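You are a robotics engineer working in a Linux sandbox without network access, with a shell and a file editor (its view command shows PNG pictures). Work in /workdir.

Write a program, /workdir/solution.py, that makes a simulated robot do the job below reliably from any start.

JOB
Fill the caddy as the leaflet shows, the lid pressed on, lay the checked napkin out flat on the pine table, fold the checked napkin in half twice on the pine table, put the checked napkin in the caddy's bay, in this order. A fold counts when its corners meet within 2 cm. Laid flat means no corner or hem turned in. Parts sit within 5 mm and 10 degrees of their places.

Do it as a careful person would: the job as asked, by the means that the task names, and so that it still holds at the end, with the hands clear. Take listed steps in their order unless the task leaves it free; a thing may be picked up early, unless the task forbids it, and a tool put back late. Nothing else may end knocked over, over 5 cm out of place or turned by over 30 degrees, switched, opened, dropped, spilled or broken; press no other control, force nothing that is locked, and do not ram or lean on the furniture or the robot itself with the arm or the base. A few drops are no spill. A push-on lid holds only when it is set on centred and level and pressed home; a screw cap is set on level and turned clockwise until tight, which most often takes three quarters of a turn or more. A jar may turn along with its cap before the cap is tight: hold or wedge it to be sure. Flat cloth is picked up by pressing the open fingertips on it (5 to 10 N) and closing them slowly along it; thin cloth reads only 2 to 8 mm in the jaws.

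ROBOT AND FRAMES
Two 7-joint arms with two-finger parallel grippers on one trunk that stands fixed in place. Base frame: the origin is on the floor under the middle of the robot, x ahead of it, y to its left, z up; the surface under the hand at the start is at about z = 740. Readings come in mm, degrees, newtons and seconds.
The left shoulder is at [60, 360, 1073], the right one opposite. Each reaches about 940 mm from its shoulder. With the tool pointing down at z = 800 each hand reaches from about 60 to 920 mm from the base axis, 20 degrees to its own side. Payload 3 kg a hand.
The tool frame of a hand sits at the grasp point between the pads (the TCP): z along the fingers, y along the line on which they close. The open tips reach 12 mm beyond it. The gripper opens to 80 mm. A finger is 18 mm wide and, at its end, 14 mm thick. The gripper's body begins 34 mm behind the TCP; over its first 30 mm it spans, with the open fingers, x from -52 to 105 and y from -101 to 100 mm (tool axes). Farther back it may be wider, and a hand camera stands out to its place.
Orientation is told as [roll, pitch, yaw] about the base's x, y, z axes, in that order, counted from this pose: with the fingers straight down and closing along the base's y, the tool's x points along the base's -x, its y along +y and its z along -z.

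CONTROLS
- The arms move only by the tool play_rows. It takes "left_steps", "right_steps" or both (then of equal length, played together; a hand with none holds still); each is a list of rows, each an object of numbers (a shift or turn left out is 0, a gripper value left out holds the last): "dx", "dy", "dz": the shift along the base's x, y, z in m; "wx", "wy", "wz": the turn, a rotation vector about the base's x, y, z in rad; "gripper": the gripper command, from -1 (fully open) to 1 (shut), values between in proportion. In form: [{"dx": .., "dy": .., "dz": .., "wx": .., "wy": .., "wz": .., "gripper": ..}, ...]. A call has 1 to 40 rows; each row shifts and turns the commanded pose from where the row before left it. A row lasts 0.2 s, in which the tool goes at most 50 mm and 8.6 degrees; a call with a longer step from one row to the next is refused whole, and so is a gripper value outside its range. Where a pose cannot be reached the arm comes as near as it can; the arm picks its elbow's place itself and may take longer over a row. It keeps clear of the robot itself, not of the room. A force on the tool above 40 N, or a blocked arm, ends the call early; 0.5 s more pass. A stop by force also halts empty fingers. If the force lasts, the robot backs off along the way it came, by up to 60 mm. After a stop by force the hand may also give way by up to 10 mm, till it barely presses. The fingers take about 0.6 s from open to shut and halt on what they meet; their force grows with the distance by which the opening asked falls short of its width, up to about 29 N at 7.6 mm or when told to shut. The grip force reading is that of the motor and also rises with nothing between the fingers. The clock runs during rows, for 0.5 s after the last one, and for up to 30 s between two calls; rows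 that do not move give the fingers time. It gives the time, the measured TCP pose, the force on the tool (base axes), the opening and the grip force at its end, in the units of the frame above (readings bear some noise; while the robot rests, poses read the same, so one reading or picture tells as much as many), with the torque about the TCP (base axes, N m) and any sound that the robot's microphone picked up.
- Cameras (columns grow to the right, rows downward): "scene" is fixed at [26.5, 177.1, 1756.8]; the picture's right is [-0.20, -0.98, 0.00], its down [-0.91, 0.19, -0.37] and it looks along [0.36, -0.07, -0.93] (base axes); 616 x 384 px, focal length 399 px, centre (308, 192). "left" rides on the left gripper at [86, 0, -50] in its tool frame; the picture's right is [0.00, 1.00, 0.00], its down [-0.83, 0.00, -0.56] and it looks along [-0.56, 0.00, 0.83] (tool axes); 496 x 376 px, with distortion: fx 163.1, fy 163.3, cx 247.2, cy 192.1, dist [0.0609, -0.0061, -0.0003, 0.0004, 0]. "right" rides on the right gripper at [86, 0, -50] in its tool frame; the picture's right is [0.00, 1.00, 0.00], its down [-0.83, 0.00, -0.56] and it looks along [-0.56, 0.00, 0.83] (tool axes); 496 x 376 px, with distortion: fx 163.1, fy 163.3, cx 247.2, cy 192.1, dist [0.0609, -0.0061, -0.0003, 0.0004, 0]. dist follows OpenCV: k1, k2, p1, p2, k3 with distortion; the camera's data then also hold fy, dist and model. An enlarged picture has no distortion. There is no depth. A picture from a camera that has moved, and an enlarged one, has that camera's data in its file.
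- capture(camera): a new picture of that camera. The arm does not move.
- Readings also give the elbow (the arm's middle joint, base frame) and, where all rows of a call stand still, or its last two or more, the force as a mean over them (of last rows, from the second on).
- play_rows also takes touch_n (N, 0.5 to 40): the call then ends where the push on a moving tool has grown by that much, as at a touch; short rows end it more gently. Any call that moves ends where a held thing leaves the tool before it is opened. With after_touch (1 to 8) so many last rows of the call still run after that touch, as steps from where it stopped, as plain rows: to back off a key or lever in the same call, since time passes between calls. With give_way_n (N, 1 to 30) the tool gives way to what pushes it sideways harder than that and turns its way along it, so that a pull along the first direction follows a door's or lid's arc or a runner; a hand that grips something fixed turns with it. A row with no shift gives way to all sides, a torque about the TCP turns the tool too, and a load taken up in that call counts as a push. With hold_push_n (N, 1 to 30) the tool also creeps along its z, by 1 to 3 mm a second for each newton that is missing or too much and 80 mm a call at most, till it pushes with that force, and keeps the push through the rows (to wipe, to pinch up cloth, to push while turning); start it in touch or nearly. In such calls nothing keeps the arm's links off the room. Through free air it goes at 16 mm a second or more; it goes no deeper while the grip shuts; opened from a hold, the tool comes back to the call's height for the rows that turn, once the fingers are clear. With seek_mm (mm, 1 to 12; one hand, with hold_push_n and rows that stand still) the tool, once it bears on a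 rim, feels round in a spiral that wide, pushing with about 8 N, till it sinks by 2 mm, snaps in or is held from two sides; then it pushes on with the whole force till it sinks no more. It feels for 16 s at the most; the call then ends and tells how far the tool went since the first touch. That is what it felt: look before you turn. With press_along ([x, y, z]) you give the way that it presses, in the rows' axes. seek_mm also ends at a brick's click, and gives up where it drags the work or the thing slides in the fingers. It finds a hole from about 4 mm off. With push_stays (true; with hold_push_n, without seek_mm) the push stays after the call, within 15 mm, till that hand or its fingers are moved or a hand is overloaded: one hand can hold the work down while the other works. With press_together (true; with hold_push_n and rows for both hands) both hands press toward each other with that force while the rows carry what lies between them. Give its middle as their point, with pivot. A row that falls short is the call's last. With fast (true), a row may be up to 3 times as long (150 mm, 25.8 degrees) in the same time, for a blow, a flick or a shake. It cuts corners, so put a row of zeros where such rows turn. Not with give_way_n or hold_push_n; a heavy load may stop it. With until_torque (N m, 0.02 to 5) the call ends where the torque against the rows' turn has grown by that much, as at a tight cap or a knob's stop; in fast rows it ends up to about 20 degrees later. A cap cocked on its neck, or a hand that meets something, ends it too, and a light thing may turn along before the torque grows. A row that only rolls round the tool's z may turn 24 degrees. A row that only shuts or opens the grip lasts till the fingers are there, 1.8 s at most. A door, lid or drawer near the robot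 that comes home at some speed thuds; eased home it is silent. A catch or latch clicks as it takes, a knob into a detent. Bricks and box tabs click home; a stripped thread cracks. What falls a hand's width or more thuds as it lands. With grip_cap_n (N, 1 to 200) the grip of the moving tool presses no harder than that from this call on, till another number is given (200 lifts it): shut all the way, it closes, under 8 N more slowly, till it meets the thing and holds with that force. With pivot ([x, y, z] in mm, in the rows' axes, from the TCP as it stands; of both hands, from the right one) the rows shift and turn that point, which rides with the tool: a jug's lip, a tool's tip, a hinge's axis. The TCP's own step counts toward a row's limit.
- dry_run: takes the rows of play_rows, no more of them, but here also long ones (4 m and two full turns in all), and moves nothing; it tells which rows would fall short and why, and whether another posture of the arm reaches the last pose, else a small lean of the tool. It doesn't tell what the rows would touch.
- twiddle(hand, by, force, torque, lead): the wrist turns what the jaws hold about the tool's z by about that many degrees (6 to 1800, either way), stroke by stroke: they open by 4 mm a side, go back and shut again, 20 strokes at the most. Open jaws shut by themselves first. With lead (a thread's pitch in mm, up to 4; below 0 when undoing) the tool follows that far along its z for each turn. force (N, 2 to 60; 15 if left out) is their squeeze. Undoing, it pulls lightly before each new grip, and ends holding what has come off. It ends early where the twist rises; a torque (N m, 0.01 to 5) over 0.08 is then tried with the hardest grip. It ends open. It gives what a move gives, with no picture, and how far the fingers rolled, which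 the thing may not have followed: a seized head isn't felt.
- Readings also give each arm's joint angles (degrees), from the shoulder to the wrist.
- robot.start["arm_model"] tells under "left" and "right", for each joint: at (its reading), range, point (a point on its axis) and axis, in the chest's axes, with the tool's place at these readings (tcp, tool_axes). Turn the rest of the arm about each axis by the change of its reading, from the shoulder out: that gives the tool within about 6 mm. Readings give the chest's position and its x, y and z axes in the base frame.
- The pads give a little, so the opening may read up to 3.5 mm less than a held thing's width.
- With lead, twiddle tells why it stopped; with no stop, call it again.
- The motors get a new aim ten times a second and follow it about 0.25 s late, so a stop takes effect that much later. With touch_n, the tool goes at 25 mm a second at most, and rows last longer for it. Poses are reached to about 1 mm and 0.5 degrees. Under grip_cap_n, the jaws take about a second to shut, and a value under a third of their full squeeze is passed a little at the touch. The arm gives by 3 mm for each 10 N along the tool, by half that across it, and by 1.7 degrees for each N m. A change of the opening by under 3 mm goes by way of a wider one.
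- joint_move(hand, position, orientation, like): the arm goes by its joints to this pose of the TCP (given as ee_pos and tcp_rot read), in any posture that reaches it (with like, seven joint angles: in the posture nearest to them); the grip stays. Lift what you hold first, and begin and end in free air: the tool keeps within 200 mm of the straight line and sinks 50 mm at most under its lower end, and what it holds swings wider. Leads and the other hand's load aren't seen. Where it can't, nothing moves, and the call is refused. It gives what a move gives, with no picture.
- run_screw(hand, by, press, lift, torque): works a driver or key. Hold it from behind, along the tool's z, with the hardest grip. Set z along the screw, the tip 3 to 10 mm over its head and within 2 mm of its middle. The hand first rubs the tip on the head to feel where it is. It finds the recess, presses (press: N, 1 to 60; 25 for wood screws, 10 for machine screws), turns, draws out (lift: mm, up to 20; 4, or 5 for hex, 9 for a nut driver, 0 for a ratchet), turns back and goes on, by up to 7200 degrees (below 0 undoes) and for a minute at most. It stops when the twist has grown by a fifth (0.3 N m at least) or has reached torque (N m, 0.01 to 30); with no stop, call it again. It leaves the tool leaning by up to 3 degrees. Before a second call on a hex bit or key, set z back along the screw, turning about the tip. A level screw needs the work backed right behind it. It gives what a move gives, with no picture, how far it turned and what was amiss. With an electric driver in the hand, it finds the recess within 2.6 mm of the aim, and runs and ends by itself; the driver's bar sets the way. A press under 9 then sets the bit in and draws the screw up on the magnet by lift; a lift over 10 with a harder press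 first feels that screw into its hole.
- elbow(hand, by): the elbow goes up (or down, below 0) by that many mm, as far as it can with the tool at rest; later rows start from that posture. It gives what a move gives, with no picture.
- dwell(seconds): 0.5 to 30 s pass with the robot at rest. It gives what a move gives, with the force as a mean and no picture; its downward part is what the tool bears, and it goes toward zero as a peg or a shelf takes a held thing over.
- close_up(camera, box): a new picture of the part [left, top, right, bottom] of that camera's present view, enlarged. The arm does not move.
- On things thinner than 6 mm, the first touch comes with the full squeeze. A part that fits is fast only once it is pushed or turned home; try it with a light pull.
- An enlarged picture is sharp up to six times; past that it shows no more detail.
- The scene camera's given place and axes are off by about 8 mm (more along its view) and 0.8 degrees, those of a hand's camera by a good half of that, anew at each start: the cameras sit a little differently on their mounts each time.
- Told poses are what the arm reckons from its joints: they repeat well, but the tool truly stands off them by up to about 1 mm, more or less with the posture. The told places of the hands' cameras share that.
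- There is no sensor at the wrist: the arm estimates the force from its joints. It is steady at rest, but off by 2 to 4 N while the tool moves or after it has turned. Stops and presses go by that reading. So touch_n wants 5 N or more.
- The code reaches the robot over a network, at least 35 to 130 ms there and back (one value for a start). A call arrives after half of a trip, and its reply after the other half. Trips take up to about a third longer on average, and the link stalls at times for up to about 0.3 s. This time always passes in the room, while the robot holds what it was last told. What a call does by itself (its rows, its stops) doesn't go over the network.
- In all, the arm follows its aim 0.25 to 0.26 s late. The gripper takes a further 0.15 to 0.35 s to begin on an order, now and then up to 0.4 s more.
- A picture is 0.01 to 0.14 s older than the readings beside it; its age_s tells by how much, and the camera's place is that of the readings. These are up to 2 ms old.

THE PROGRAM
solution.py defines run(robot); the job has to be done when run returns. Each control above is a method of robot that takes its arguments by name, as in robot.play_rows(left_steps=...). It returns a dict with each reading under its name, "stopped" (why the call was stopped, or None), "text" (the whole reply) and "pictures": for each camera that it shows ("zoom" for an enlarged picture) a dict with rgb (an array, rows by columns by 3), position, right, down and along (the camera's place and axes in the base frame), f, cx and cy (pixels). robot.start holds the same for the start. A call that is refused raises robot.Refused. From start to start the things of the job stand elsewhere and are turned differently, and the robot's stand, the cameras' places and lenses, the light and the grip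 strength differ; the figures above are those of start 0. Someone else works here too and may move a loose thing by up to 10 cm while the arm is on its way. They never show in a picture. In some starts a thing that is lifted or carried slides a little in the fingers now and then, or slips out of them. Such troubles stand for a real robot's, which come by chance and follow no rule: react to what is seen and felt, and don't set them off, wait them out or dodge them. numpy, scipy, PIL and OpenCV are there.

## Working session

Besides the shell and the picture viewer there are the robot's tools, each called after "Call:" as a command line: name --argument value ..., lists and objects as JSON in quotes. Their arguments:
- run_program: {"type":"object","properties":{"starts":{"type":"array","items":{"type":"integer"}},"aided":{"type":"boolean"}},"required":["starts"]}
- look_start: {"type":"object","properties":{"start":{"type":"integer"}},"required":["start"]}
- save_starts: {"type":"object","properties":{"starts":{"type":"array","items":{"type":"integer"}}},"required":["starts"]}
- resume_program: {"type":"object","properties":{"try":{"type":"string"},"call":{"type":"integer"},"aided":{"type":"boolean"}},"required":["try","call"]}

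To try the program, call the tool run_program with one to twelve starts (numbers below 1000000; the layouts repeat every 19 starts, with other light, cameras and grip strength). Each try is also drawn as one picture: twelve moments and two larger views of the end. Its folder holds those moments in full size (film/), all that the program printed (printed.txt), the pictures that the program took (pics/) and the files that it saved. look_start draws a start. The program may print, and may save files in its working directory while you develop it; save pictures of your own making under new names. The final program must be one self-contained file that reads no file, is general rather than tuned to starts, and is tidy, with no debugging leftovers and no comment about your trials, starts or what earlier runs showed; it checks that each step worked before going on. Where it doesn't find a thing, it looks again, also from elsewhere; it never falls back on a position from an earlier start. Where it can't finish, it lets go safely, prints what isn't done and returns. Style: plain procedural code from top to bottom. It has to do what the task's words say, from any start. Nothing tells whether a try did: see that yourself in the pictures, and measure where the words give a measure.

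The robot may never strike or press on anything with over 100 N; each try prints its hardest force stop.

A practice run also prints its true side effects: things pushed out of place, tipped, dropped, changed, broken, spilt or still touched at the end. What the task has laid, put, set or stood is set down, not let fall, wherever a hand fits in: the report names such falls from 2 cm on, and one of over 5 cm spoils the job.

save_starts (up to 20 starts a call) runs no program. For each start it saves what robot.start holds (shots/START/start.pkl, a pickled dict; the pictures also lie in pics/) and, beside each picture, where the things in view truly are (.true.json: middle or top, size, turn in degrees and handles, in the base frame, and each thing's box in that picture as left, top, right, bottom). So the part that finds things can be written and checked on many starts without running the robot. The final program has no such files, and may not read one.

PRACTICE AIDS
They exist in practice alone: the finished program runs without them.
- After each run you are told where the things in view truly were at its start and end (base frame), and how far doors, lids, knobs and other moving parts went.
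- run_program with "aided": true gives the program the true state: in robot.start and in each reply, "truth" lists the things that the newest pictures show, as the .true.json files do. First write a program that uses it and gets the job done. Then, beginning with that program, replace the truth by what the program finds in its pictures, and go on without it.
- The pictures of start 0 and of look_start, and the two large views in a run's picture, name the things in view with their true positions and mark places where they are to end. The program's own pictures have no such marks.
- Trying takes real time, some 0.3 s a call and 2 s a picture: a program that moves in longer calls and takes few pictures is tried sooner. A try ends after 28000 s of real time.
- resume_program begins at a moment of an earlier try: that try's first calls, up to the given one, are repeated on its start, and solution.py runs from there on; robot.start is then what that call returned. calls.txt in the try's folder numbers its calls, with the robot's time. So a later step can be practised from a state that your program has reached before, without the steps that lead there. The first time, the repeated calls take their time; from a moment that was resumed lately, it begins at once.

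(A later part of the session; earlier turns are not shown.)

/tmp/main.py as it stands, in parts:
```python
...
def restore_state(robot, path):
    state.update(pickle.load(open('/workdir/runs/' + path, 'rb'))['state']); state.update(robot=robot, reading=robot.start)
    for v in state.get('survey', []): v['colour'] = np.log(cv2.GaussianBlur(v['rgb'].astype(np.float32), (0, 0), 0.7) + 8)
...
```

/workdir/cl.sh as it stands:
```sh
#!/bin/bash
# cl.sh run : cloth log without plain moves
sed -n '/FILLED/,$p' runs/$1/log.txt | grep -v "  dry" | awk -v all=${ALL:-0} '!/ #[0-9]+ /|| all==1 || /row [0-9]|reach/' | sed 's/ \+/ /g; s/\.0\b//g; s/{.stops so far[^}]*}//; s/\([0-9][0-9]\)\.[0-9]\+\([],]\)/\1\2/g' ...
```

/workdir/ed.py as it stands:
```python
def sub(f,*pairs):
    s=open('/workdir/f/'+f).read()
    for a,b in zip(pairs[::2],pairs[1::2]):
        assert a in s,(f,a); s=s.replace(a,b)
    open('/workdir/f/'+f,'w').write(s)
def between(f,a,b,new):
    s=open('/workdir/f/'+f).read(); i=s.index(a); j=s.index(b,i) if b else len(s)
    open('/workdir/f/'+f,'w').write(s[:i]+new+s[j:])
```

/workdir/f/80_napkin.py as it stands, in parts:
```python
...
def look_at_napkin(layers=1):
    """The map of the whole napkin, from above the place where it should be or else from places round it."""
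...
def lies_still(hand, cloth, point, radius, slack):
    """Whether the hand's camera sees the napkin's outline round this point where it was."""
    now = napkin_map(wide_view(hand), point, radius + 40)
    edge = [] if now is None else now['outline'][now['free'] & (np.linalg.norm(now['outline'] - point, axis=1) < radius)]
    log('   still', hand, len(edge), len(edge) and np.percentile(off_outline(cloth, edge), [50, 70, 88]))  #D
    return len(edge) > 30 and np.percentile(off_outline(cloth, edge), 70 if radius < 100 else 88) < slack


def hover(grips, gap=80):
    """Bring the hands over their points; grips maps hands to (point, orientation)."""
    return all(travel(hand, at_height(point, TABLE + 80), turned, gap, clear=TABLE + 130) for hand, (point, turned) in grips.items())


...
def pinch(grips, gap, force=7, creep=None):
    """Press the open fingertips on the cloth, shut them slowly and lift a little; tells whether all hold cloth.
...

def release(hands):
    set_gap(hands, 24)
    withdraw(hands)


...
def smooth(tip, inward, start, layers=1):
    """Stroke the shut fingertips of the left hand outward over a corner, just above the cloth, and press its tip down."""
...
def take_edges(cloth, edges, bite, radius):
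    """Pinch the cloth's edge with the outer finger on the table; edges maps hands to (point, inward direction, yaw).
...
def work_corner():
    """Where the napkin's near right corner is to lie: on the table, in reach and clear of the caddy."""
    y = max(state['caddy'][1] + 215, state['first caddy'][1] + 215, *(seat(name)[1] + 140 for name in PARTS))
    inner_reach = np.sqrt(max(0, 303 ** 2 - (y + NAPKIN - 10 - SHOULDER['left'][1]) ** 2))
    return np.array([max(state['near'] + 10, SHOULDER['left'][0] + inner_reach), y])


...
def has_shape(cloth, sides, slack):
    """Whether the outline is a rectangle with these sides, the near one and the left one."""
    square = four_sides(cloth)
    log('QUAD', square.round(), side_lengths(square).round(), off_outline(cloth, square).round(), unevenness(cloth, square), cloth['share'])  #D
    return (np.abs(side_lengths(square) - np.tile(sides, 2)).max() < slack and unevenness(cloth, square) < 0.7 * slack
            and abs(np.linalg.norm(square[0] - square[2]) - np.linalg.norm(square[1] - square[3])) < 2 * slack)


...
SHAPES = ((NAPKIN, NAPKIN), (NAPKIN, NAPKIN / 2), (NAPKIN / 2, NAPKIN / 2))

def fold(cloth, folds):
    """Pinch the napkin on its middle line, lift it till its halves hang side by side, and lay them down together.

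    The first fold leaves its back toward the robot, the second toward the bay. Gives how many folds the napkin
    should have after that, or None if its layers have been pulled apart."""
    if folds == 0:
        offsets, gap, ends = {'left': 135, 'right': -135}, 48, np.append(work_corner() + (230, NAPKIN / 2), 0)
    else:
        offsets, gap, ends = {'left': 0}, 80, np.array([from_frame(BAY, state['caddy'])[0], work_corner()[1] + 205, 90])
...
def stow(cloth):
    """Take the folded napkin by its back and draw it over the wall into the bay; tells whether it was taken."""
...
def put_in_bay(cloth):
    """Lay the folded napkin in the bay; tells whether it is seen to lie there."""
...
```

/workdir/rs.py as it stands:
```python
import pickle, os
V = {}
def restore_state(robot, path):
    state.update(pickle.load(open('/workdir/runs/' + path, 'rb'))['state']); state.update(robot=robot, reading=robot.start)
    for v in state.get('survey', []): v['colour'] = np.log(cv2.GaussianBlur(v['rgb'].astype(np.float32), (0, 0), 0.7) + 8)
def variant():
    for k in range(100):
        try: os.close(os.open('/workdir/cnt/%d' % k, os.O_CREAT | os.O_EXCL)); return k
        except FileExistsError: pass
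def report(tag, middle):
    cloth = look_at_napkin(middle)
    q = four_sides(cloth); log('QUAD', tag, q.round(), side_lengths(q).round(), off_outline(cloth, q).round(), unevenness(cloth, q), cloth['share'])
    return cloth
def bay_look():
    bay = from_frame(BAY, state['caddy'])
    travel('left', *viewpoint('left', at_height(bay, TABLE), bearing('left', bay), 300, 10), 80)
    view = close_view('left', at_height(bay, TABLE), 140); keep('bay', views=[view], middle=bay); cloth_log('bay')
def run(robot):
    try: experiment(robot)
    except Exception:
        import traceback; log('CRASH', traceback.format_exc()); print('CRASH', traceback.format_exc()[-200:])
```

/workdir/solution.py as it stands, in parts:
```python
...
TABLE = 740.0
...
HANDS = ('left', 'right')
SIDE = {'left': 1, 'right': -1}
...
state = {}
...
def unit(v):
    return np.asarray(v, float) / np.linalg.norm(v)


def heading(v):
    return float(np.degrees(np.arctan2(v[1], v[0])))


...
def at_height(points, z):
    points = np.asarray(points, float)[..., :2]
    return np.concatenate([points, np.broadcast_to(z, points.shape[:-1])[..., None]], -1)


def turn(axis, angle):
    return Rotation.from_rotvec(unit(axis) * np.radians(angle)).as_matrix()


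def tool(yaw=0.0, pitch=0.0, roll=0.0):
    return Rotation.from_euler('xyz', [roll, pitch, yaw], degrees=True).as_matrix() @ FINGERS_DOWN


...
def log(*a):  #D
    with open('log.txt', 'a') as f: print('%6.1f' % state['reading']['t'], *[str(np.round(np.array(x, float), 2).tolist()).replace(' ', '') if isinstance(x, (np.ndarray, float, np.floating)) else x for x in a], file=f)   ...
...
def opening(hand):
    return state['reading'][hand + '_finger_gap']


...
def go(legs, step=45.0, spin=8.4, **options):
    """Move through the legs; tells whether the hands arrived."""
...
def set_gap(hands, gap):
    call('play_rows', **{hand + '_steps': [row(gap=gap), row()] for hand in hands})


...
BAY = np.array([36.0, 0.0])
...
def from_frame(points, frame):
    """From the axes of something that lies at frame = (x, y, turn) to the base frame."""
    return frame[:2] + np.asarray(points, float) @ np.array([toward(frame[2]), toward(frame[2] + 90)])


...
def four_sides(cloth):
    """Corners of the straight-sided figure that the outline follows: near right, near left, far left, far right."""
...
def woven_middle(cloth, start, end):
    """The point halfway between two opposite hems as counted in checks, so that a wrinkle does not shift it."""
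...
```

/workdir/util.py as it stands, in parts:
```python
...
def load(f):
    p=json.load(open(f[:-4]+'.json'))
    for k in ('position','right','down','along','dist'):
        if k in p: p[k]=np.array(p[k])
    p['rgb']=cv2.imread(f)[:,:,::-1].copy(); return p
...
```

Call:
resume_program --try "020_start58" --call 56 --aided true

```text
start 58: the program ran to its end; ended at 230 s after 83 calls; force stops 0; side effects: none; picture: runs/033_start58/film.png
truly, at the start (base frame, mm): supper caddy middle [545.0, -141.0, 755.0], turned -90.0 degrees; chili shaker middle [321.0, 58.0, 772.0], turned 103.0 degrees; salt shaker middle [382.0, -105.0, 784.0], turned 91.0 degrees; pepper shaker middle [314.0, -112.0, 772.0], turned -141.0 degrees; butter pot middle [313.0, -287.0, 766.0], turned 72.0 degrees; butter pot lid middle [403.0, -339.0, 753.0], turned -16.0 degrees; checked napkin middle [534.0, 210.0, 755.0], its own corners [[571.0, 241.0, 741.0], [617.0, 161.0, 756.0], [542.0, 89.0, 741.0], [450.0, 322.0, 741.0]], 33% lying open; pine table top [695.0, 150.0, 740.0], turned 90.0 degrees; caddy's bay top [545.0, -105.0, 746.0], turned 90.0 degrees; shaker board middle [369.0, -111.0, 746.0], turned -92.0 degrees
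truly, at the end (base frame, mm): supper caddy middle [545.0, -141.0, 755.0], turned -90.0 degrees; chili shaker middle [321.0, 58.0, 772.0], turned 103.0 degrees; salt shaker middle [382.0, -105.0, 784.0], turned 91.0 degrees; pepper shaker middle [314.0, -112.0, 772.0], turned -141.0 degrees; butter pot middle [313.0, -287.0, 766.0], turned 72.0 degrees; butter pot lid middle [403.0, -339.0, 753.0], turned -16.0 degrees; checked napkin middle [551.0, -32.0, 751.0], its own corners [[642.0, 115.0, 747.0], [626.0, -188.0, 747.0], [590.0, -195.0, 749.0], [632.0, 111.0, 741.0]], 49% lying open; pine table top [695.0, 150.0, 740.0], turned 90.0 degrees; caddy's bay top [545.0, -105.0, 746.0], turned 90.0 degrees; caddy leaflet middle [917.0, 128.0, 873.0], turned -91.0 degrees; shaker board middle [369.0, -111.0, 746.0], turned -92.0 degrees
```

```bash
cd /workdir && ALL=1 W=230 ./cl.sh 033_start58 | head -120
```

```text
 87 FILLED {}
 88.6 #53 L[557,233,1039][-0.1,15,-0.2] F[-2.5,-3.6,3.2] g79.6 j47,5,-35 
 88.6 TRUE look [[666,405,749],[676,86,741],[367,72,743],[357,388,755]] 0.95 755
 88.6 FLAT
 88.6 middle [-2.91,-0.19]
 88.6 middle [-2.69,-0.18]
 92.6 #56 L[508,374,819][0.3,0.2,-85] F[-1.5,-1.4,2.5] g79.6 j33,16,-31 
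 96.9 #57 R[520,105,819][0.1,0.2,93] F[0.3,-0.6,0.7] g80 j28,39,18 
 96.9 still left 388 [1.41,2,2.24]
 96.9 still right 364 [1,1,2]
 99.8 #60 L[509,375,763][-0.1,-0.3,-86] F[-0.7,0.1,3.5] g47.6 j23,25,-19 R[519,104,763][0.1,0.3,94] F[-0.2,-1.2,0] g48 j29,46,16 
 102 #61 L[509,374,753][0,-0.2,-86] F[-0.6,-0.5,9.4] g47.6 j23,28,-18 R[520,105,753][0,0.2,94] F[-1,-0.5,7.2] g48 j30,47,16 
 102 press 5.1 3.8
 103.5 #62 
 103.5 press 1.3 3.2
 104.9 #63 
 104.9 press -1.6 1.2
 106.8 #64 L[509,374,753][0,-0.1,-86] F[-3,1.1,16] g40.4 j24,28,-19 R[520,106,753][-0.1,-0.1,94] F[0.1,-0.8,9.5] g39.8 j29,47,16 
 108.5 #65 L[510,374,753][0.1,0,-86] F[-0.6,1.5,12] g35 j24,28,-19 R[521,106,753][0.1,-0.1,94] F[-0.9,1.6,8] g35.2 j29,47,16 
 110.2 #66 L[510,374,753][0.1,0.1,-86] F[0,-1.8,12] g24 j24,28,-19 R[521,106,753][-0.2,-0.2,94] F[-0.2,-0.2,8.5] g23.8 j29,47,16 
 112.8 #67 L[510,374,753][0.4,-0.2,-86] F[-1.2,0.2,18] g8 j23,28,-18 R[520,106,753][0,-0.1,93] F[-1.2,0.4,8.3] g14.8 j29,47,16 
 115 #68 L[510,374,753][0.2,-0.1,-86] F[0.7,0.7,15] g5.6 j23,28,-18 R[520,107,753][0,-0.1,93] F[0.8,-0.3,8.8] g10.4 j30,47,16 
 120.8 #69 L[510,374,753][0.3,0,-86] F[-2.3,0.6,15] g2 j23,28,-18 R[520,106,753][-0.2,-0.2,93] F[0.1,0.7,8.9] g8.8 j30,47,16 
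 121.9 #70 L[508,374,765][0.1,-0.2,-86] F[-2,-0.7,1.9] g2 j25,25,-20 R[519,105,764][0,0,93] F[-0.3,1.7,-2.1] g8.4 j29,46,16 
 121.9 pinch 2 8.4
 127.5 #71 L[500,369,816][19,0.3,-90] F[0.8,1.1,0.8] g2 j-32,23,43 R[501,98,816][-19,0,89] F[-0.1,0.4,0.4] g8.2 j42,34,3 
 127.5 laid True 2 8.2
 128.9 #72 L[500,369,816][19,0.2,-90] F[0.9,0.9,3.2] g30 j-32,23,43 R[501,98,816][-20,-0.1,89] F[0,0.8,0.2] g30.2 j42,34,3 
 131.4 #73 L[407,367,764][10,-0.1,-90] F[0.1,1.4,1.1] g30 j-37,29,46 R[406,98,764][-9.9,0.1,90] F[0.2,1.3,0.4] g30.2 j41,35,9 
 133.7 #74 L[407,367,848][10,-0.1,-89] F[-0.4,-0.1,0.3] g30 j20,-4,-26 R[406,98,849][-9.8,0.1,90] F[0.7,0,-0.9] g30.2 j36,23,16 
 133.7 1
 137.7 #75 R[399,-540,1050][-0.2,-0.2,-9.8] F[0,2.2,-1.2] g80 j-11,-28,-15 
 140.9 #76 L[546,233,1039][0.2,15,-0.1] F[-3.1,-2.6,-0.8] g80 j19,2,-6 
 140.9 TRUE look [[628,400,748],[636,84,741],[602,69,742],[618,391,741]] 0.53 756
 140.9 QUAD [[458,75],[470,403],[631,403],[634,71]] [328,160,332,176] [7,0,2,15] 15.08 0.54
 140.9 middle [0.06,4.54]
 143.4 #79 L[548,242,819][-0.3,-0.1,-0.5] F[-3.8,-3.6,2.5] g80 j20,19,-6 
 143.4 still left 568 [1,2,4]
 145.9 #81 L[548,242,764][0.1,0.2,-0.8] F[-3.9,-2.3,1.1] g80 j19,28,-4 
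 148.1 #82 L[549,242,753][0,0,-0.8] F[-5.4,-1.9,10] g80 j19,30,-4 
 148.1 press 1.6
 149.5 #83 
 149.5 press -1.6
 151.6 #84 L[550,242,753][0,-0.1,-0.7] F[-4,-3.3,11] g72 j19,30,-4 
 153.6 #85 L[550,241,753][0,0,-0.6] F[-3.1,-1.8,10] g65 j19,30,-4 
 155 #86 L[549,241,753][-0.1,-0.3,-1] F[-2.8,-3.3,9.1] g58 j18,30,-4 
 156.9 #87 L[550,242,753][-0.1,0,-1] F[-3.6,-2,13] g49.8 j18,30,-4 
 158.4 #88 L[550,241,753][-0.1,-0.1,-1] F[-2.8,-4.1,12] g42.8 j18,30,-4 
 160.1 #89 L[550,241,753][-0.1,0,-1.1] F[-4.5,-2.2,12] g35.6 j18,30,-4 
 161.5 #90 L[550,241,753][-0.1,0,-0.9] F[-4.9,-2.1,10] g29 j18,30,-4 
 163.7 #91 L[550,241,753][-0.2,-0.1,-1] F[-6.3,-4,14] g12.8 j18,30,-4 
 165.9 #92 
 167.8 #93 L[550,242,753][-0.2,-0.2,-0.8] F[-2,-2.6,11] g7 j18,30,-4 
 169.1 #94 L[549,242,753][0.1,-0.3,-0.7] F[-2.8,-2.6,12] g2.6 j19,30,-4 
 170.1 #95 L[547,242,764][0.2,0,-0.8] F[-2.9,-4.4,1.1] g2.6 j19,28,-4 
 170.1 pinch 2.6
 171.5 #96 L[548,242,764][0.2,0,-0.8] F[-4.6,-3.2,0.8] g23.6 j19,28,-4 
 173.1 #97 L[548,242,850][0.2,0,-0.8] F[-4.3,-1.8,1.3] g23.6 j21,14,-7 
 173.1 None
 174.8 #98 L[583,237,1038][-0.1,15,0] F[-4,-5.1,0.8] g80 j19,8,-7 
 174.8 TRUE look [[629,361,748],[637,114,741],[605,98,741],[620,356,741]] 0.42 777
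 174.8 QUAD [[460,106],[472,367],[629,361],[633,101]] [261,158,260,173] [10,1,2,17] 17 0.41
 179.7 #101 L[610,331,820][0,0.2,-122] F[-0.5,0.8,3.2] g0 j4,24,-1 
 181.9 #102 L[624,354,764][-0.1,0.1,-122] F[0.1,-1.2,1.9] g0 j1,34,0 
 183.5 #103 L[626,354,754][0,0.2,-122] F[-1.2,1.5,8.6] g0 j1,35,0 
 185.2 #104 L[625,354,847][0,0.2,-122] F[-0.3,1.7,-0.4] g0 j2,22,-1 
 189 #105 L[583,232,1038][0.1,14,0.2] F[-2.3,-3.2,-0.4] g79.6 j20,8,-8 
 189 TRUE look [[630,361,747],[637,114,741],[605,98,741],[620,356,741]] 0.42 777
 192.1 #108 L[518,-166,1014][0.1,3,-49] F[-2.4,-1.1,0.9] g79.6 j43,31,7 
 192.1 confirm [0.25,0.58,-0.06] 0.98
 195 #110 L[547,112,820][1.8,0.2,-0.9] F[-4.5,-3.4,2] g79.6 j33,24,-6 
 195 still left 328 [3.61,4,5]
 197.2 #112 L[546,113,763][1.9,-0.1,-0.4] F[-4.5,-3.8,1.6] g43.6 j33,32,-5 
 199.4 #113 L[547,112,753][1.7,-0.1,-0.7] F[-6,-2.9,9.1] g43.6 j32,34,-5 
 199.4 press -0.5
 200.8 #114 L[546,114,753][1.8,-0.2,-0.9] F[-4.7,-6,8.1] g37.4 j32,34,-5 
 203 #115 L[548,120,753][2.2,-0.1,-0.6] F[-3.5,-2.6,6.3] g27.4 j32,33,-5 
 204.8 #116 L[547,122,753][1.9,-0.3,-0.5] F[-3.2,-4.3,7.7] g22.4 j32,33,-5 
 206 #117 L[548,127,753][2.3,0,-0.4] F[-3.2,-4,6.1] g12.4 j32,33,-5 
 207.9 #118 L[548,130,753][2.1,-0.3,-0.6] F[-3.7,-5.2,5.9] g6.8 j31,33,-5 
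 209.4 #119 L[548,133,753][1.9,0,-0.6] F[-3.3,-3.1,5.7] g2.6 j30,33,-5 
 210.4 #120 L[546,135,766][2,0.2,-0.6] F[-4.2,-2.7,0.3] g2.6 j31,31,-5 
 210.4 pinch 2.6
 215.6 #121 L[545,-160,769][-12,-0.2,0.5] F[-3.6,-2.3,1.2] g2.6 j42,49,4 
 217 #122 L[544,-160,769][-12,-0.2,0.5] F[-3.5,-3.4,1.7] g23.6 j42,49,4 
 218.7 #123 L[545,-160,850][-12,-0.2,0.5] F[-4.3,-3.7,1.3] g23.6 j42,40,4 
 220.1 #124 L[582,-105,967][0.1,19,0] F[-3.5,-4.8,0.3] g80 j35,44,4 
 220.1 TRUE bay [[642,115,747],[626,-188,747],[590,-195,749],[632,111,741]] 0.49 774
 220.1 in bay 131.27 [27,-7.39]
 223.2 #126 L[583,232,1039][0,15,-0.1] F[-4.3,-2,1.7] g80 j17,9,-5 
 223.2 not whole [561,65]
 225.8 #128 L[597,67,1038][-0.1,15,-0.1] F[-3.8,-5.2,2.2] g80 j28,21,-1 
 225.8 not whole [560,65]
 227.8 #130 L[595,64,1039][0,14,-0.1] F[-4.6,-4.5,-0.2] g80 j28,20,-1 
 227.8 not whole [560,65]
 229.1 #132 L[595,64,1038][0,14,0] F[-5.4,-3,3] g80 j28,20,-1 
 229.1 not whole [560,65]
 230.3 #134 
 230.3 not whole [560,65]
 230.3 QUAD [[474,9],[485,128],[643,117],[646,9]] [120,158,108,173] [1,1,2,1] 4.05 0.18
 230.3 False
```

View /workdir/runs/033_start58/film.png

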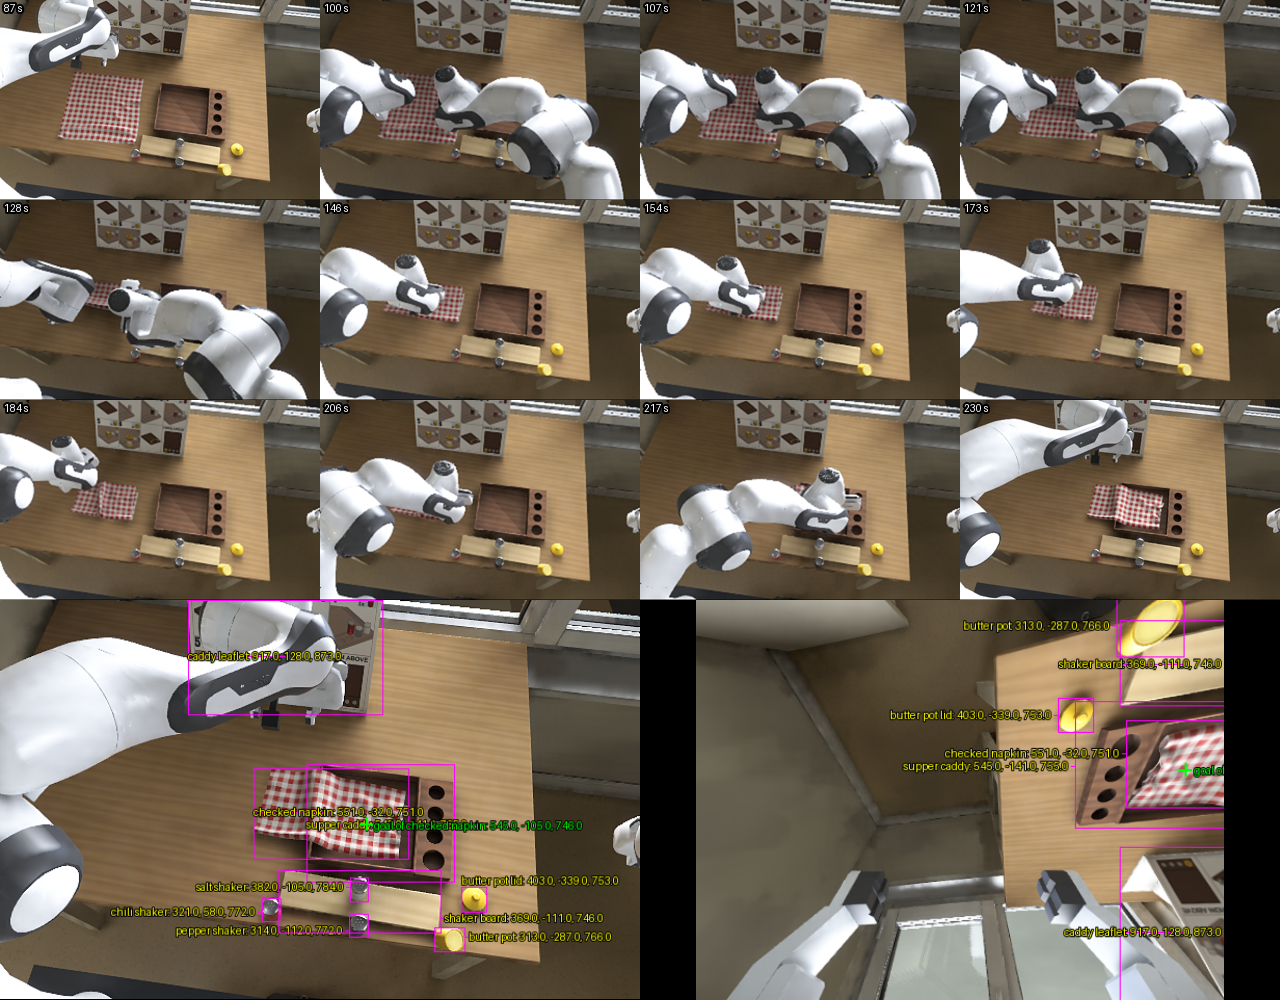

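```bash
cd /workdir; grep -n "^def " /tmp/f_backup_1225/80_napkin.py; sed -n '/^# ------.*folding/,$p' /tmp/f_backup_1225/80_napkin.py
```

```text
7:def look_at_napkin(middle):
31:def corner_closely(hand, corner):
43:def lies_still(hand, cloth, point, radius, slack):
51:def hover(grips, gap=80):
56:def press_on(grips, gap):
67:def pinch(grips, gap, creep=None):
87:def layers_held(hand):
91:def holds_cloth(hands):
95:def release(hands, gap=24):
101:def drag(start, end):
113:def take_corners(cloth, pair):
126:def take_edges(cloth, edges, bite, radius):
137:def work_corner(width=NAPKIN):
144:def walk_from(cloth, point):
150:def hem_pairs(cloth, corners):
168:def rough_pair(cloth, corners):
183:def bring_in_reach(pair, work):
202:def take_far_hem(cloth, pair):
209:def spread(work, far):
230:def hang_out(point, work):
240:def lies_flat(cloth, corners):
247:def lay_flat(middle):
275:def arch(start, end, landing):
282:def fold(cloth, layers):
300:def slide(cloth, start, end, offsets):
316:def turn_strip(cloth):
323:def turn_packet(cloth):
330:def stow(cloth):
# ---------------------------------------------------------------- folding and stowing

def arch(start, end, landing):
    """Points on a low arch from one hem over to the other."""
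    span = np.linalg.norm(end - start)
    return [at_height(start + along * (end - start), landing + height * span)
            for along, height in ((0.12, 0.14), (0.4, 0.34), (0.62, 0.3), (0.88, 0.11), (1.0, 0.0))]


def fold(cloth, layers):
    """Carry the near corners, so many layers thick, over onto the far ones; tells whether they were carried."""
    square, edges, paths = four_sides(cloth), {}, {}
    bite = 22 if layers == 1 else V['bite2']
    for hand, near, far, beside in (('left', 1, 2, 0), ('right', 0, 3, 1)):
        along = unit(square[far] - square[near])
        inset = (11 if layers == 1 else 15) * unit(square[beside] - square[near])
        edges[hand] = (square[near] + inset, along, heading(along) - 90 * SIDE[hand])
        paths[hand] = arch(square[near] + inset + bite * along, square[far] + inset - (bite + 4) * along, TABLE + 23 + LAYER * layers)
    done = take_edges(cloth, edges, bite, 50)
    legs = [{hand: (paths[hand][k], turn((0, 1, 0), -tilt) @ tool(edges[hand][2])) for hand in HANDS}
            for k, tilt in enumerate((0, 10, 22, 22, 22))]
    if done and layers > 1: go(legs[:2], step=20); legs = legs[2:]; [call('close_up', camera=h, box=[60, 60, 436, 345]) for h in HANDS]; cloth_log('held'); log(opening('left'), opening('right'))  #D
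    done = done and go(legs, step=20)
    release(HANDS, 20)
    return done


def slide(cloth, start, end, offsets):
    """Press the open fingertips on the folded napkin and slide it from one frame (x, y, turn) to another.

    The offsets are the hands' places on the frame's first axis."""
    def grips(frame):
        return {hand: (from_frame((offset, 0), frame), tool(frame[2] - 90 - 90 * SIDE[hand])) for hand, offset in offsets.items()}

    done = hover(grips(start)) and all(lies_still(hand, cloth, point, 110, 12) for hand, (point, _) in grips(start).items()) and press_on(grips(start), 80)
    for share in np.linspace(0, 1, 9)[1:]:
        frame = start + (end - start) * [share, share ** 2, share]
        leg = {hand: (at_height(point, PRESS_HEIGHT), turned) for hand, (point, turned) in grips(frame).items()}
        done = done and any(go([leg], step=8, spin=4) for _ in range(4))
    release(offsets, 80)
    return done


def turn_strip(cloth):
    """Turn the once folded napkin a quarter turn, so that its two ends are the near and the far one."""
    strip = four_sides(cloth)
    start = np.append(strip.mean(0), heading(strip[1] + strip[2] - strip[0] - strip[3]))
    return slide(cloth, start, np.append(work_corner(NAPKIN / 2) + (NAPKIN / 2, NAPKIN / 4), 0), {'left': 120, 'right': -130})


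def turn_packet(cloth):
    """Turn the twice folded napkin a quarter turn, so that its back faces the bay."""
    square = four_sides(cloth)
    start = np.append(square.mean(0), heading(square[1] + square[2] - square[0] - square[3]))
    return slide(cloth, start, np.array([from_frame(BAY, state['caddy'])[0], work_corner()[1] + 95, 180]), {'left': 0})


def stow(cloth):
    """Take the folded napkin by its back and draw it over the wall into the bay."""
    square = four_sides(cloth)
    start = (square[0] + square[3]) / 2
    along = unit((square[1] + square[2]) / 2 - start)
    bay, way = from_frame(BAY, state['caddy']), toward(90 + wrap(state['caddy'][2], 90))
    level = tool(heading(way) - 90)
    leaning = turn(at_height(toward(heading(way) - 90), 0), -12) @ level
    done = take_edges(cloth, {'left': (start, along, heading(along) - 90)}, 32, 100) and go(
        [{'left': (at_height(start - 10 * along, TABLE + 50),)}, {'left': (at_height(bay + 150 * way, TABLE + 62), level)},
         {'left': (at_height(bay + 60 * way, TABLE + 62), leaning)}, {'left': (at_height(bay - 25 * way, TABLE + 45),)},
         {'left': (at_height(bay - 56 * way, TABLE + 29),)}], step=15)
    release(['left'], 24)
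    return done
```

```bash
cd /workdir && cat looks.py pp.py; ls runs/033_start58 runs/033_start58/pics | head -60
```

```text
import sys; sys.path.insert(0,'/workdir')
from t17 import *
# looks.py cols size half run[:slice]...   maps of the kept looks
cols,S,half=map(int,sys.argv[1:4]); ims=[]
for a in sys.argv[4:]:
  pre,_,sl=a.partition('@')
  for run in runs(pre):
    fs=sorted(kept(run,'look')+kept(run,'bay'),key=lambda f:int(os.path.basename(f)[1:].split('_')[0]))
    for i,f in list(enumerate(fs))[eval('np.s_[%s]'%(sl or ':'))]:
        d=restore(f,state); v=d['views'][0]; bay='bay' in f
        cl=cmap(v,d['middle'],half,raised=15*bay,in_bay=bay)
        if cl is None: im=cv2.resize(v['rgb'],(S,S))
        else: im=show(cl,[] if bay else [c for c in outline_corners(cl) if c['score']>.5],S=S)
        cv2.putText(im,'%d/%d'%(num(run),i),(3,18),0,.6,(255,255,0),2); ims.append(im)
grid_save(ims,cols)
import sys,glob
from PIL import Image
# pp.py run slice : the program's pictures in a row
fs=sorted(glob.glob('runs/%s*/pics/*.png'%sys.argv[1]))
fs=[f for s in sys.argv[2:] for f in (fs[eval('np.s_[%s]'%s,{'np':__import__('numpy')})] if ':' in s else [fs[int(s)]])]
cols=min(len(fs),4); rows=-(-len(fs)//cols); w,h=400,303
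o=Image.new('RGB',(cols*w,rows*h))
for k,f in enumerate(fs): o.paste(Image.open(f).resize((w,h)),(k%cols*w,k//cols*h))
o.save('v/a.png'); print([f.split('/')[-1] for f in fs])
runs/033_start58:
calls.txt
film
film.png
k12_look.pkl
k13_look.pkl
k14_look.pkl
k15_look.pkl
k16_re.pkl
k17_bay.pkl
log.txt
pics
printed.txt
solution.py

runs/033_start58/pics:
069_zoom.json
069_zoom.png
071_zoom.json
071_zoom.png
072_zoom.json
072_zoom.png
076_zoom.json
076_zoom.png
077_zoom.json
077_zoom.png
101_zoom.json
101_zoom.png
102_zoom.json
102_zoom.png
104_zoom.json
104_zoom.png
127_zoom.json
127_zoom.png
128_zoom.json
128_zoom.png
135_zoom.json
135_zoom.png
136_zoom.json
136_zoom.png
138_zoom.json
138_zoom.png
141_zoom.json
141_zoom.png
157_zoom.json
157_zoom.png
159_zoom.json
159_zoom.png
161_zoom.json
161_zoom.png
163_zoom.json
163_zoom.png
166_zoom.json
166_zoom.png
168_zoom.json
168_zoom.png
```

```bash
cd /workdir && python3 - <<'E'
from PIL import Image
fs=['071','077','102','128']
o=Image.new('RGB',(1488,1128))
for k,f in enumerate(fs):
    im=Image.open('runs/033_start58/pics/%s_zoom.png'%f); print(im.size)
    o.paste(im.resize((744,564)),(k%2*744,k//2*564))
o.save('v/a.png')
E
```

```text
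(496, 375)
(496, 375)
(496, 375)
(496, 375)
```

View /workdir/v/a.png

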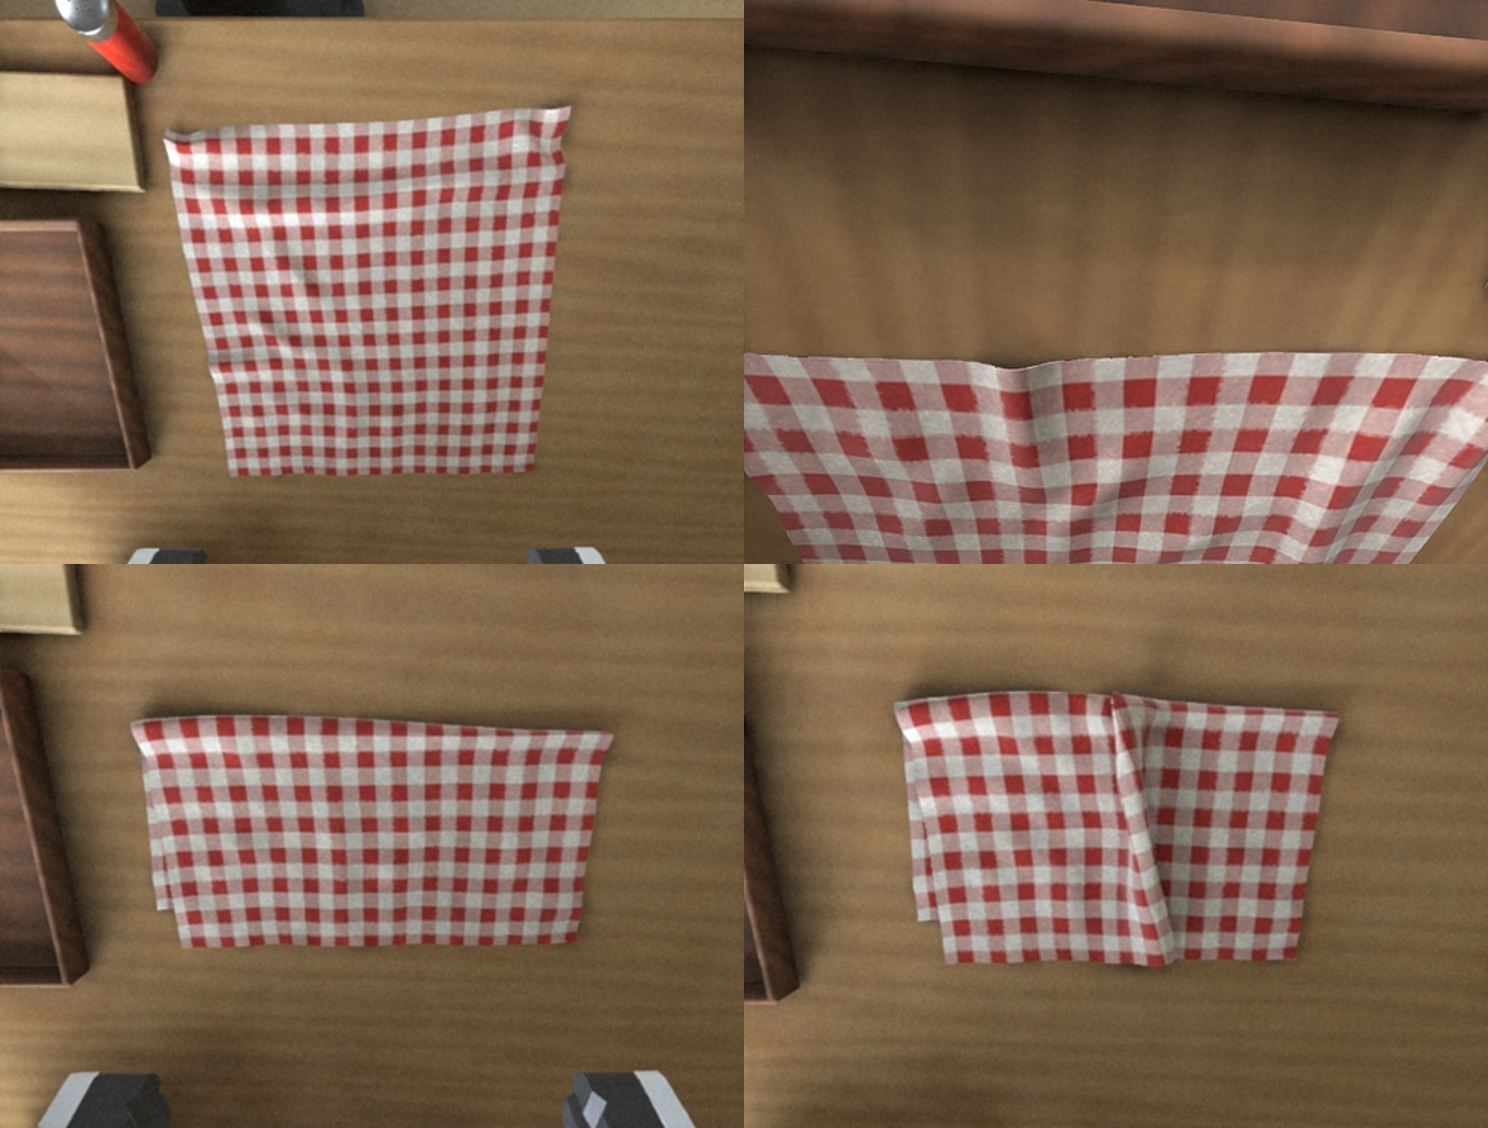

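```bash
cd /workdir && ls shots | tr '\n' ' '; ls shots/0 shots/0/pics; python3 - <<'E'
import json,glob,numpy as np
for s in range(19):
    T={}
    for f in glob.glob('shots/%d/pics/*.true.json'%s):
        d=json.load(open(f)); d=d if isinstance(d,list) else d.get('things',d.get('truth'))
        for t in d: T[t['name']]=t
    c=T['supper caddy']; m=c['middle']
    parts=[T[n]['middle'][0] for n in T if 'shaker' in n and 'board' not in n or 'pot' in n]
    near=min([m[0]-190]+parts)
    y=m[1]+215
    X0=max(near+10,60+np.sqrt(max(0,303**2-(y+310-360)**2)))
    n=T['checked napkin']
    print(s,m[:2],round(near),round(X0),round(y),'land',round(np.hypot(X0+294-60,y+11+360)),'table',T['pine table'].get('top'),T['pine table'].get('size'),'leaflet',T.get('caddy leaflet',{}).get('middle'))
E
```

```text
0 1 10 11 12 13 14 15 16 17 18 2 3 4 5 6 7 8 9 shots/0:
pics
start.pkl

shots/0/pics:
000_left.json
000_left.png
000_left.true.json
000_right.json
000_right.png
000_right.true.json
000_scene.json
000_scene.png
000_scene.true.jsonTraceback (most recent call last):
  File "<stdin>", line 7, in <module>
KeyError: 'middle'
```

```bash
cd /workdir && python3 - <<'E'
import json,glob,numpy as np
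for s in range(19):
    T={}
    for f in glob.glob('shots/%d/pics/*.true.json'%s):
        d=json.load(open(f)); d=d if isinstance(d,list) else d.get('things',d.get('truth'))
        for t in d: T[t['name']]=t
    if s==0: print(T['supper caddy'],T['pine table'])
    g=lambda t:next(t[k] for k in t if k.startswith(('middle','top','cent','pos')))
    c=T['supper caddy']; m=g(c)
    parts=[g(T[n])[0] for n in T if 'shaker' in n and 'board' not in n or 'pot' in n]
    near=min([m[0]-190]+parts)
    y=m[1]+215
    X0=max(near+10,60+np.sqrt(max(0,303**2-(y+310-360)**2)))
    n=T['checked napkin']
    print(s,m[:2],round(near),round(X0),round(y),'land',round(np.hypot(X0+294-60,y+11+360)),'napkin',g(n)[:2],'table',g(T['pine table'])[:2],'leaflet','caddy leaflet' in T and g(T['caddy leaflet'])[:2])
E
```

```text
{'name': 'supper caddy', 'centre': [495.0, -41.0, 755.0], 'size': [294.0, 222.0, 30.0], 'yaw': -90.0, 'tilt': 0, 'foot_top_z': [740.0, 770.0], 'box': [-19, 76, 124, 190]} {'name': 'pine table', 'top': [645.0, 250.0, 740.0], 'size': [1220.0, 780.0], 'yaw': 90.0}
0 [495.0, -41.0] 261 336 174 land 789 napkin [447.0, 365.0] table [645.0, 250.0] leaflet [846.0, 238.0]
1 [545.0, -141.0] 313 362 74 land 744 napkin [534.0, 210.0] table [695.0, 150.0] leaflet [917.0, 127.0]
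2 [595.0, -91.0] 376 386 124 land 793 napkin [495.0, 226.0] table [745.0, 200.0] leaflet False
3 [495.0, -141.0] 260 362 74 land 744 napkin [430.0, 166.0] table [645.0, 150.0] leaflet [890.0, 123.0]
4 [544.0, -106.0] 312 357 109 land 762 napkin [549.0, 302.0] table [695.0, 200.0] leaflet False
5 [586.0, -82.0] 363 373 133 land 789 napkin [552.0, 244.0] table [745.0, 200.0] leaflet False
6 [548.0, -150.0] 305 363 65 land 739 napkin [552.0, 226.0] table [695.0, 150.0] leaflet [899.0, 111.0]
7 [545.0, -41.0] 346 356 174 land 803 napkin [533.0, 320.0] table [695.0, 250.0] leaflet [893.0, 189.0]
8 [545.0, -91.0] 316 354 124 land 768 napkin [556.0, 272.0] table [695.0, 200.0] leaflet [904.0, 130.0]
9 [547.0, -180.0] 315 363 35 land 722 napkin [467.0, 129.0] table [695.0, 100.0] leaflet [865.0, 54.0]
10 [543.0, -201.0] 311 361 14 land 709 napkin [534.0, 144.0] table [695.0, 100.0] leaflet [866.0, 28.0]
11 [539.0, -142.0] 311 362 73 land 743 napkin [519.0, 258.0] table [695.0, 200.0] leaflet False
12 [595.0, -41.0] 367 377 174 land 819 napkin [608.0, 323.0] table [745.0, 250.0] leaflet False
13 [495.0, 9.0] 277 308 224 land 805 napkin [402.0, 389.0] table [645.0, 300.0] leaflet [824.0, 240.0]
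14 [595.0, -91.0] 367 377 124 land 786 napkin [542.0, 312.0] table [745.0, 200.0] leaflet False
15 [595.0, -71.0] 323 348 144 land 777 napkin [488.0, 237.0] table [695.0, 150.0] leaflet [910.0, 131.0]
16 [545.0, -191.0] 306 362 24 land 715 napkin [554.0, 180.0] table [695.0, 100.0] leaflet [897.0, 65.0]
17 [546.0, -88.0] 321 353 127 land 770 napkin [482.0, 320.0] table [695.0, 200.0] leaflet False
18 [547.0, -158.0] 319 363 57 land 735 napkin [532.0, 202.0] table [695.0, 150.0] leaflet [889.0, 107.0]
```

```bash
cd /workdir && cp -r f /tmp/f_backup_1310 && python3 - <<'E'
from ed import *
between('80_napkin.py', "def fold(cloth, folds):", "def stow(cloth):", '''def fold_over(cloth):
    """The first fold: carry the near corners in a low arch onto the far ones. Tells whether they were taken."""
    square, bite, edges, arches = four_sides(cloth), 22, {}, {}
    for hand, near, far, beside in (('left', 1, 2, 0), ('right', 0, 3, 1)):
        along, inset = unit(square[far] - square[near]), 11 * unit(square[beside] - square[near])
        edges[hand] = (square[near] + inset, along, heading(along) - 90 * SIDE[hand])
        start, end = square[near] + inset + bite * along, square[far] + inset - (bite + 4) * along
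        arches[hand] = [(at_height(start + share * (end - start), TABLE + height), turn((0, 1, 0), -tilt) @ tool(edges[hand][2]))
                        for share, height, tilt in ((0.12, 64, 0), (0.4, 118, 10), (0.62, 108, 22), (0.88, 56, 22), (1, 26, 22))]
    taken = take_edges(cloth, edges, bite, 50)
    if taken:
        go([dict(zip(HANDS, poses)) for poses in zip(arches['left'], arches['right'])], step=20)
        state['napkin'] = (square.mean(0) + square[2:].mean(0)) / 2
    release(HANDS, 20)
    return taken


def fold_hanging(cloth):
    """The second fold: lift the strip by its middle till its halves hang side by side, and lay them down together,
    with the back toward the bay. Tells whether it was taken."""
    square = four_sides(cloth)
    start, end = square[[0, 3]].mean(0), square[1:3].mean(0)
    middle, place = woven_middle(cloth, start, end), np.array([from_frame(BAY, state['caddy'])[0], work_corner()[1] + 125])
    log('middle', middle - (start + end) / 2)  #D
    grips = {'left': (middle, tool(heading(end - start) - 90))}

    def leg(aside, height, tilt):
        return {'left': (at_height(place + (0, aside), TABLE + height), tool(0, 0, tilt))}

    taken = hover(grips) and lies_still('left', cloth, cloth['middle'], 260, 14) and pinch(grips, 80, 11)
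    if taken:
        if not go([{'left': (at_height(middle, TABLE + 160),)}, leg(130, 160, 15), leg(5, 75, 20)], step=20):
            go([leg(5, 75, 20)], step=20)
        log('laid', opening('left'))  #D
        set_gap(grips, 30)
        go([leg(-105, 30, 10)], step=15)
        state['napkin'] = place
    release(grips, 30)
    return taken


def fold_twice(cloth):
    """Fold the flat napkin twice, looking at it after each fold; gives its map, or None if a fold is not true."""
    for folds, fold in enumerate((fold_over, fold_hanging)):
        for _ in range(3):
            taken = fold(cloth)
            cloth = look_at_napkin(2 ** (folds + taken))
            if not has_shape(cloth, SHAPES[folds + taken], 17):
                return None
            if taken:
                break
        else:
            return None
    corners = four_sides(cloth)[2]
    smooth(corners, heading(cloth['middle'] - corners), 35, 4)
    cloth = look_at_napkin(4)
    return cloth if has_shape(cloth, SHAPES[2], 17) else None


''')
sub('80_napkin.py', "def release(hands):\n    set_gap(hands, 24)", "def release(hands, gap=24):\n    set_gap(hands, gap)")
E
grep -n "^def stow" -A2 f/80_napkin.py; cat ed.py
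cat > x7.py <<'E'
def experiment(robot):
    restore_state(robot, '020_start58/k11_look.pkl')
    log('FILLED', V); state['napkin'] = work_corner() + 160
    cloth = look_at_napkin(); log('FLAT')
    cloth = fold_twice(cloth)
    log(cloth and put_in_bay(cloth))
E
rm -f cnt/*; cat rs.py x7.py > /tmp/main.py; ./mk.sh /tmp/main.py; python3 -c "
from solution import *
print(tool(0,0,15)[:,2], (turn((1,0,0),15)@tool(0))[:,2])"
```

```text
395:def stow(cloth):
396-    """Take the folded napkin by its back and draw it over the wall into the bay; tells whether it was taken."""
397-    square = four_sides(cloth)
def sub(f,*pairs):
    s=open('/workdir/f/'+f).read()
    for a,b in zip(pairs[::2],pairs[1::2]):
        assert a in s,(f,a); s=s.replace(a,b)
    open('/workdir/f/'+f,'w').write(s)
def between(f,a,b,new):
    s=open('/workdir/f/'+f).read(); i=s.index(a); j=s.index(b,i) if b else len(s)
    open('/workdir/f/'+f,'w').write(s[:i]+new+s[j:])
1589 solution.py
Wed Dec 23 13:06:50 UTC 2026
[ 0.          0.25881905 -0.96592583] [ 0.          0.25881905 -0.96592583]
```

Call:
resume_program --try "020_start58" --call 56 --aided true

```text
start 58: the program ran to its end; ended at 149 s after 37 calls; force stops 0; side effects: caddy chili on the floor; picture: runs/034_start58/film.png
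truly, at the start (base frame, mm): supper caddy middle [545.0, -141.0, 755.0], turned -90.0 degrees; chili shaker middle [321.0, 58.0, 772.0], turned 103.0 degrees; salt shaker middle [382.0, -105.0, 784.0], turned 91.0 degrees; pepper shaker middle [314.0, -112.0, 772.0], turned -141.0 degrees; butter pot middle [313.0, -287.0, 766.0], turned 72.0 degrees; butter pot lid middle [403.0, -339.0, 753.0], turned -16.0 degrees; checked napkin middle [534.0, 210.0, 755.0], its own corners [[571.0, 241.0, 741.0], [617.0, 161.0, 756.0], [542.0, 89.0, 741.0], [450.0, 322.0, 741.0]], 33% lying open; pine table top [695.0, 150.0, 740.0], turned 90.0 degrees; caddy's bay top [545.0, -105.0, 746.0], turned 90.0 degrees; shaker board middle [369.0, -111.0, 746.0], turned -92.0 degrees
truly, at the end (base frame, mm): supper caddy middle [545.0, -141.0, 755.0], turned -90.0 degrees; chili shaker middle [331.0, 117.0, 16.0], turned 105.0 degrees; salt shaker middle [383.0, -106.0, 784.0], turned 91.0 degrees; pepper shaker middle [314.0, -112.0, 772.0], turned -141.0 degrees; butter pot middle [313.0, -287.0, 766.0], turned 71.0 degrees; butter pot lid middle [403.0, -339.0, 753.0], turned -16.0 degrees; checked napkin middle [515.0, 239.0, 741.0], its own corners [[666.0, 405.0, 749.0], [676.0, 86.0, 741.0], [367.0, 72.0, 743.0], [357.0, 388.0, 755.0]], 95% lying open; pine table top [695.0, 150.0, 740.0], turned 90.0 degrees; caddy's bay top [545.0, -105.0, 746.0], turned 90.0 degrees; caddy leaflet middle [917.0, 128.0, 873.0], turned -91.0 degrees
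```

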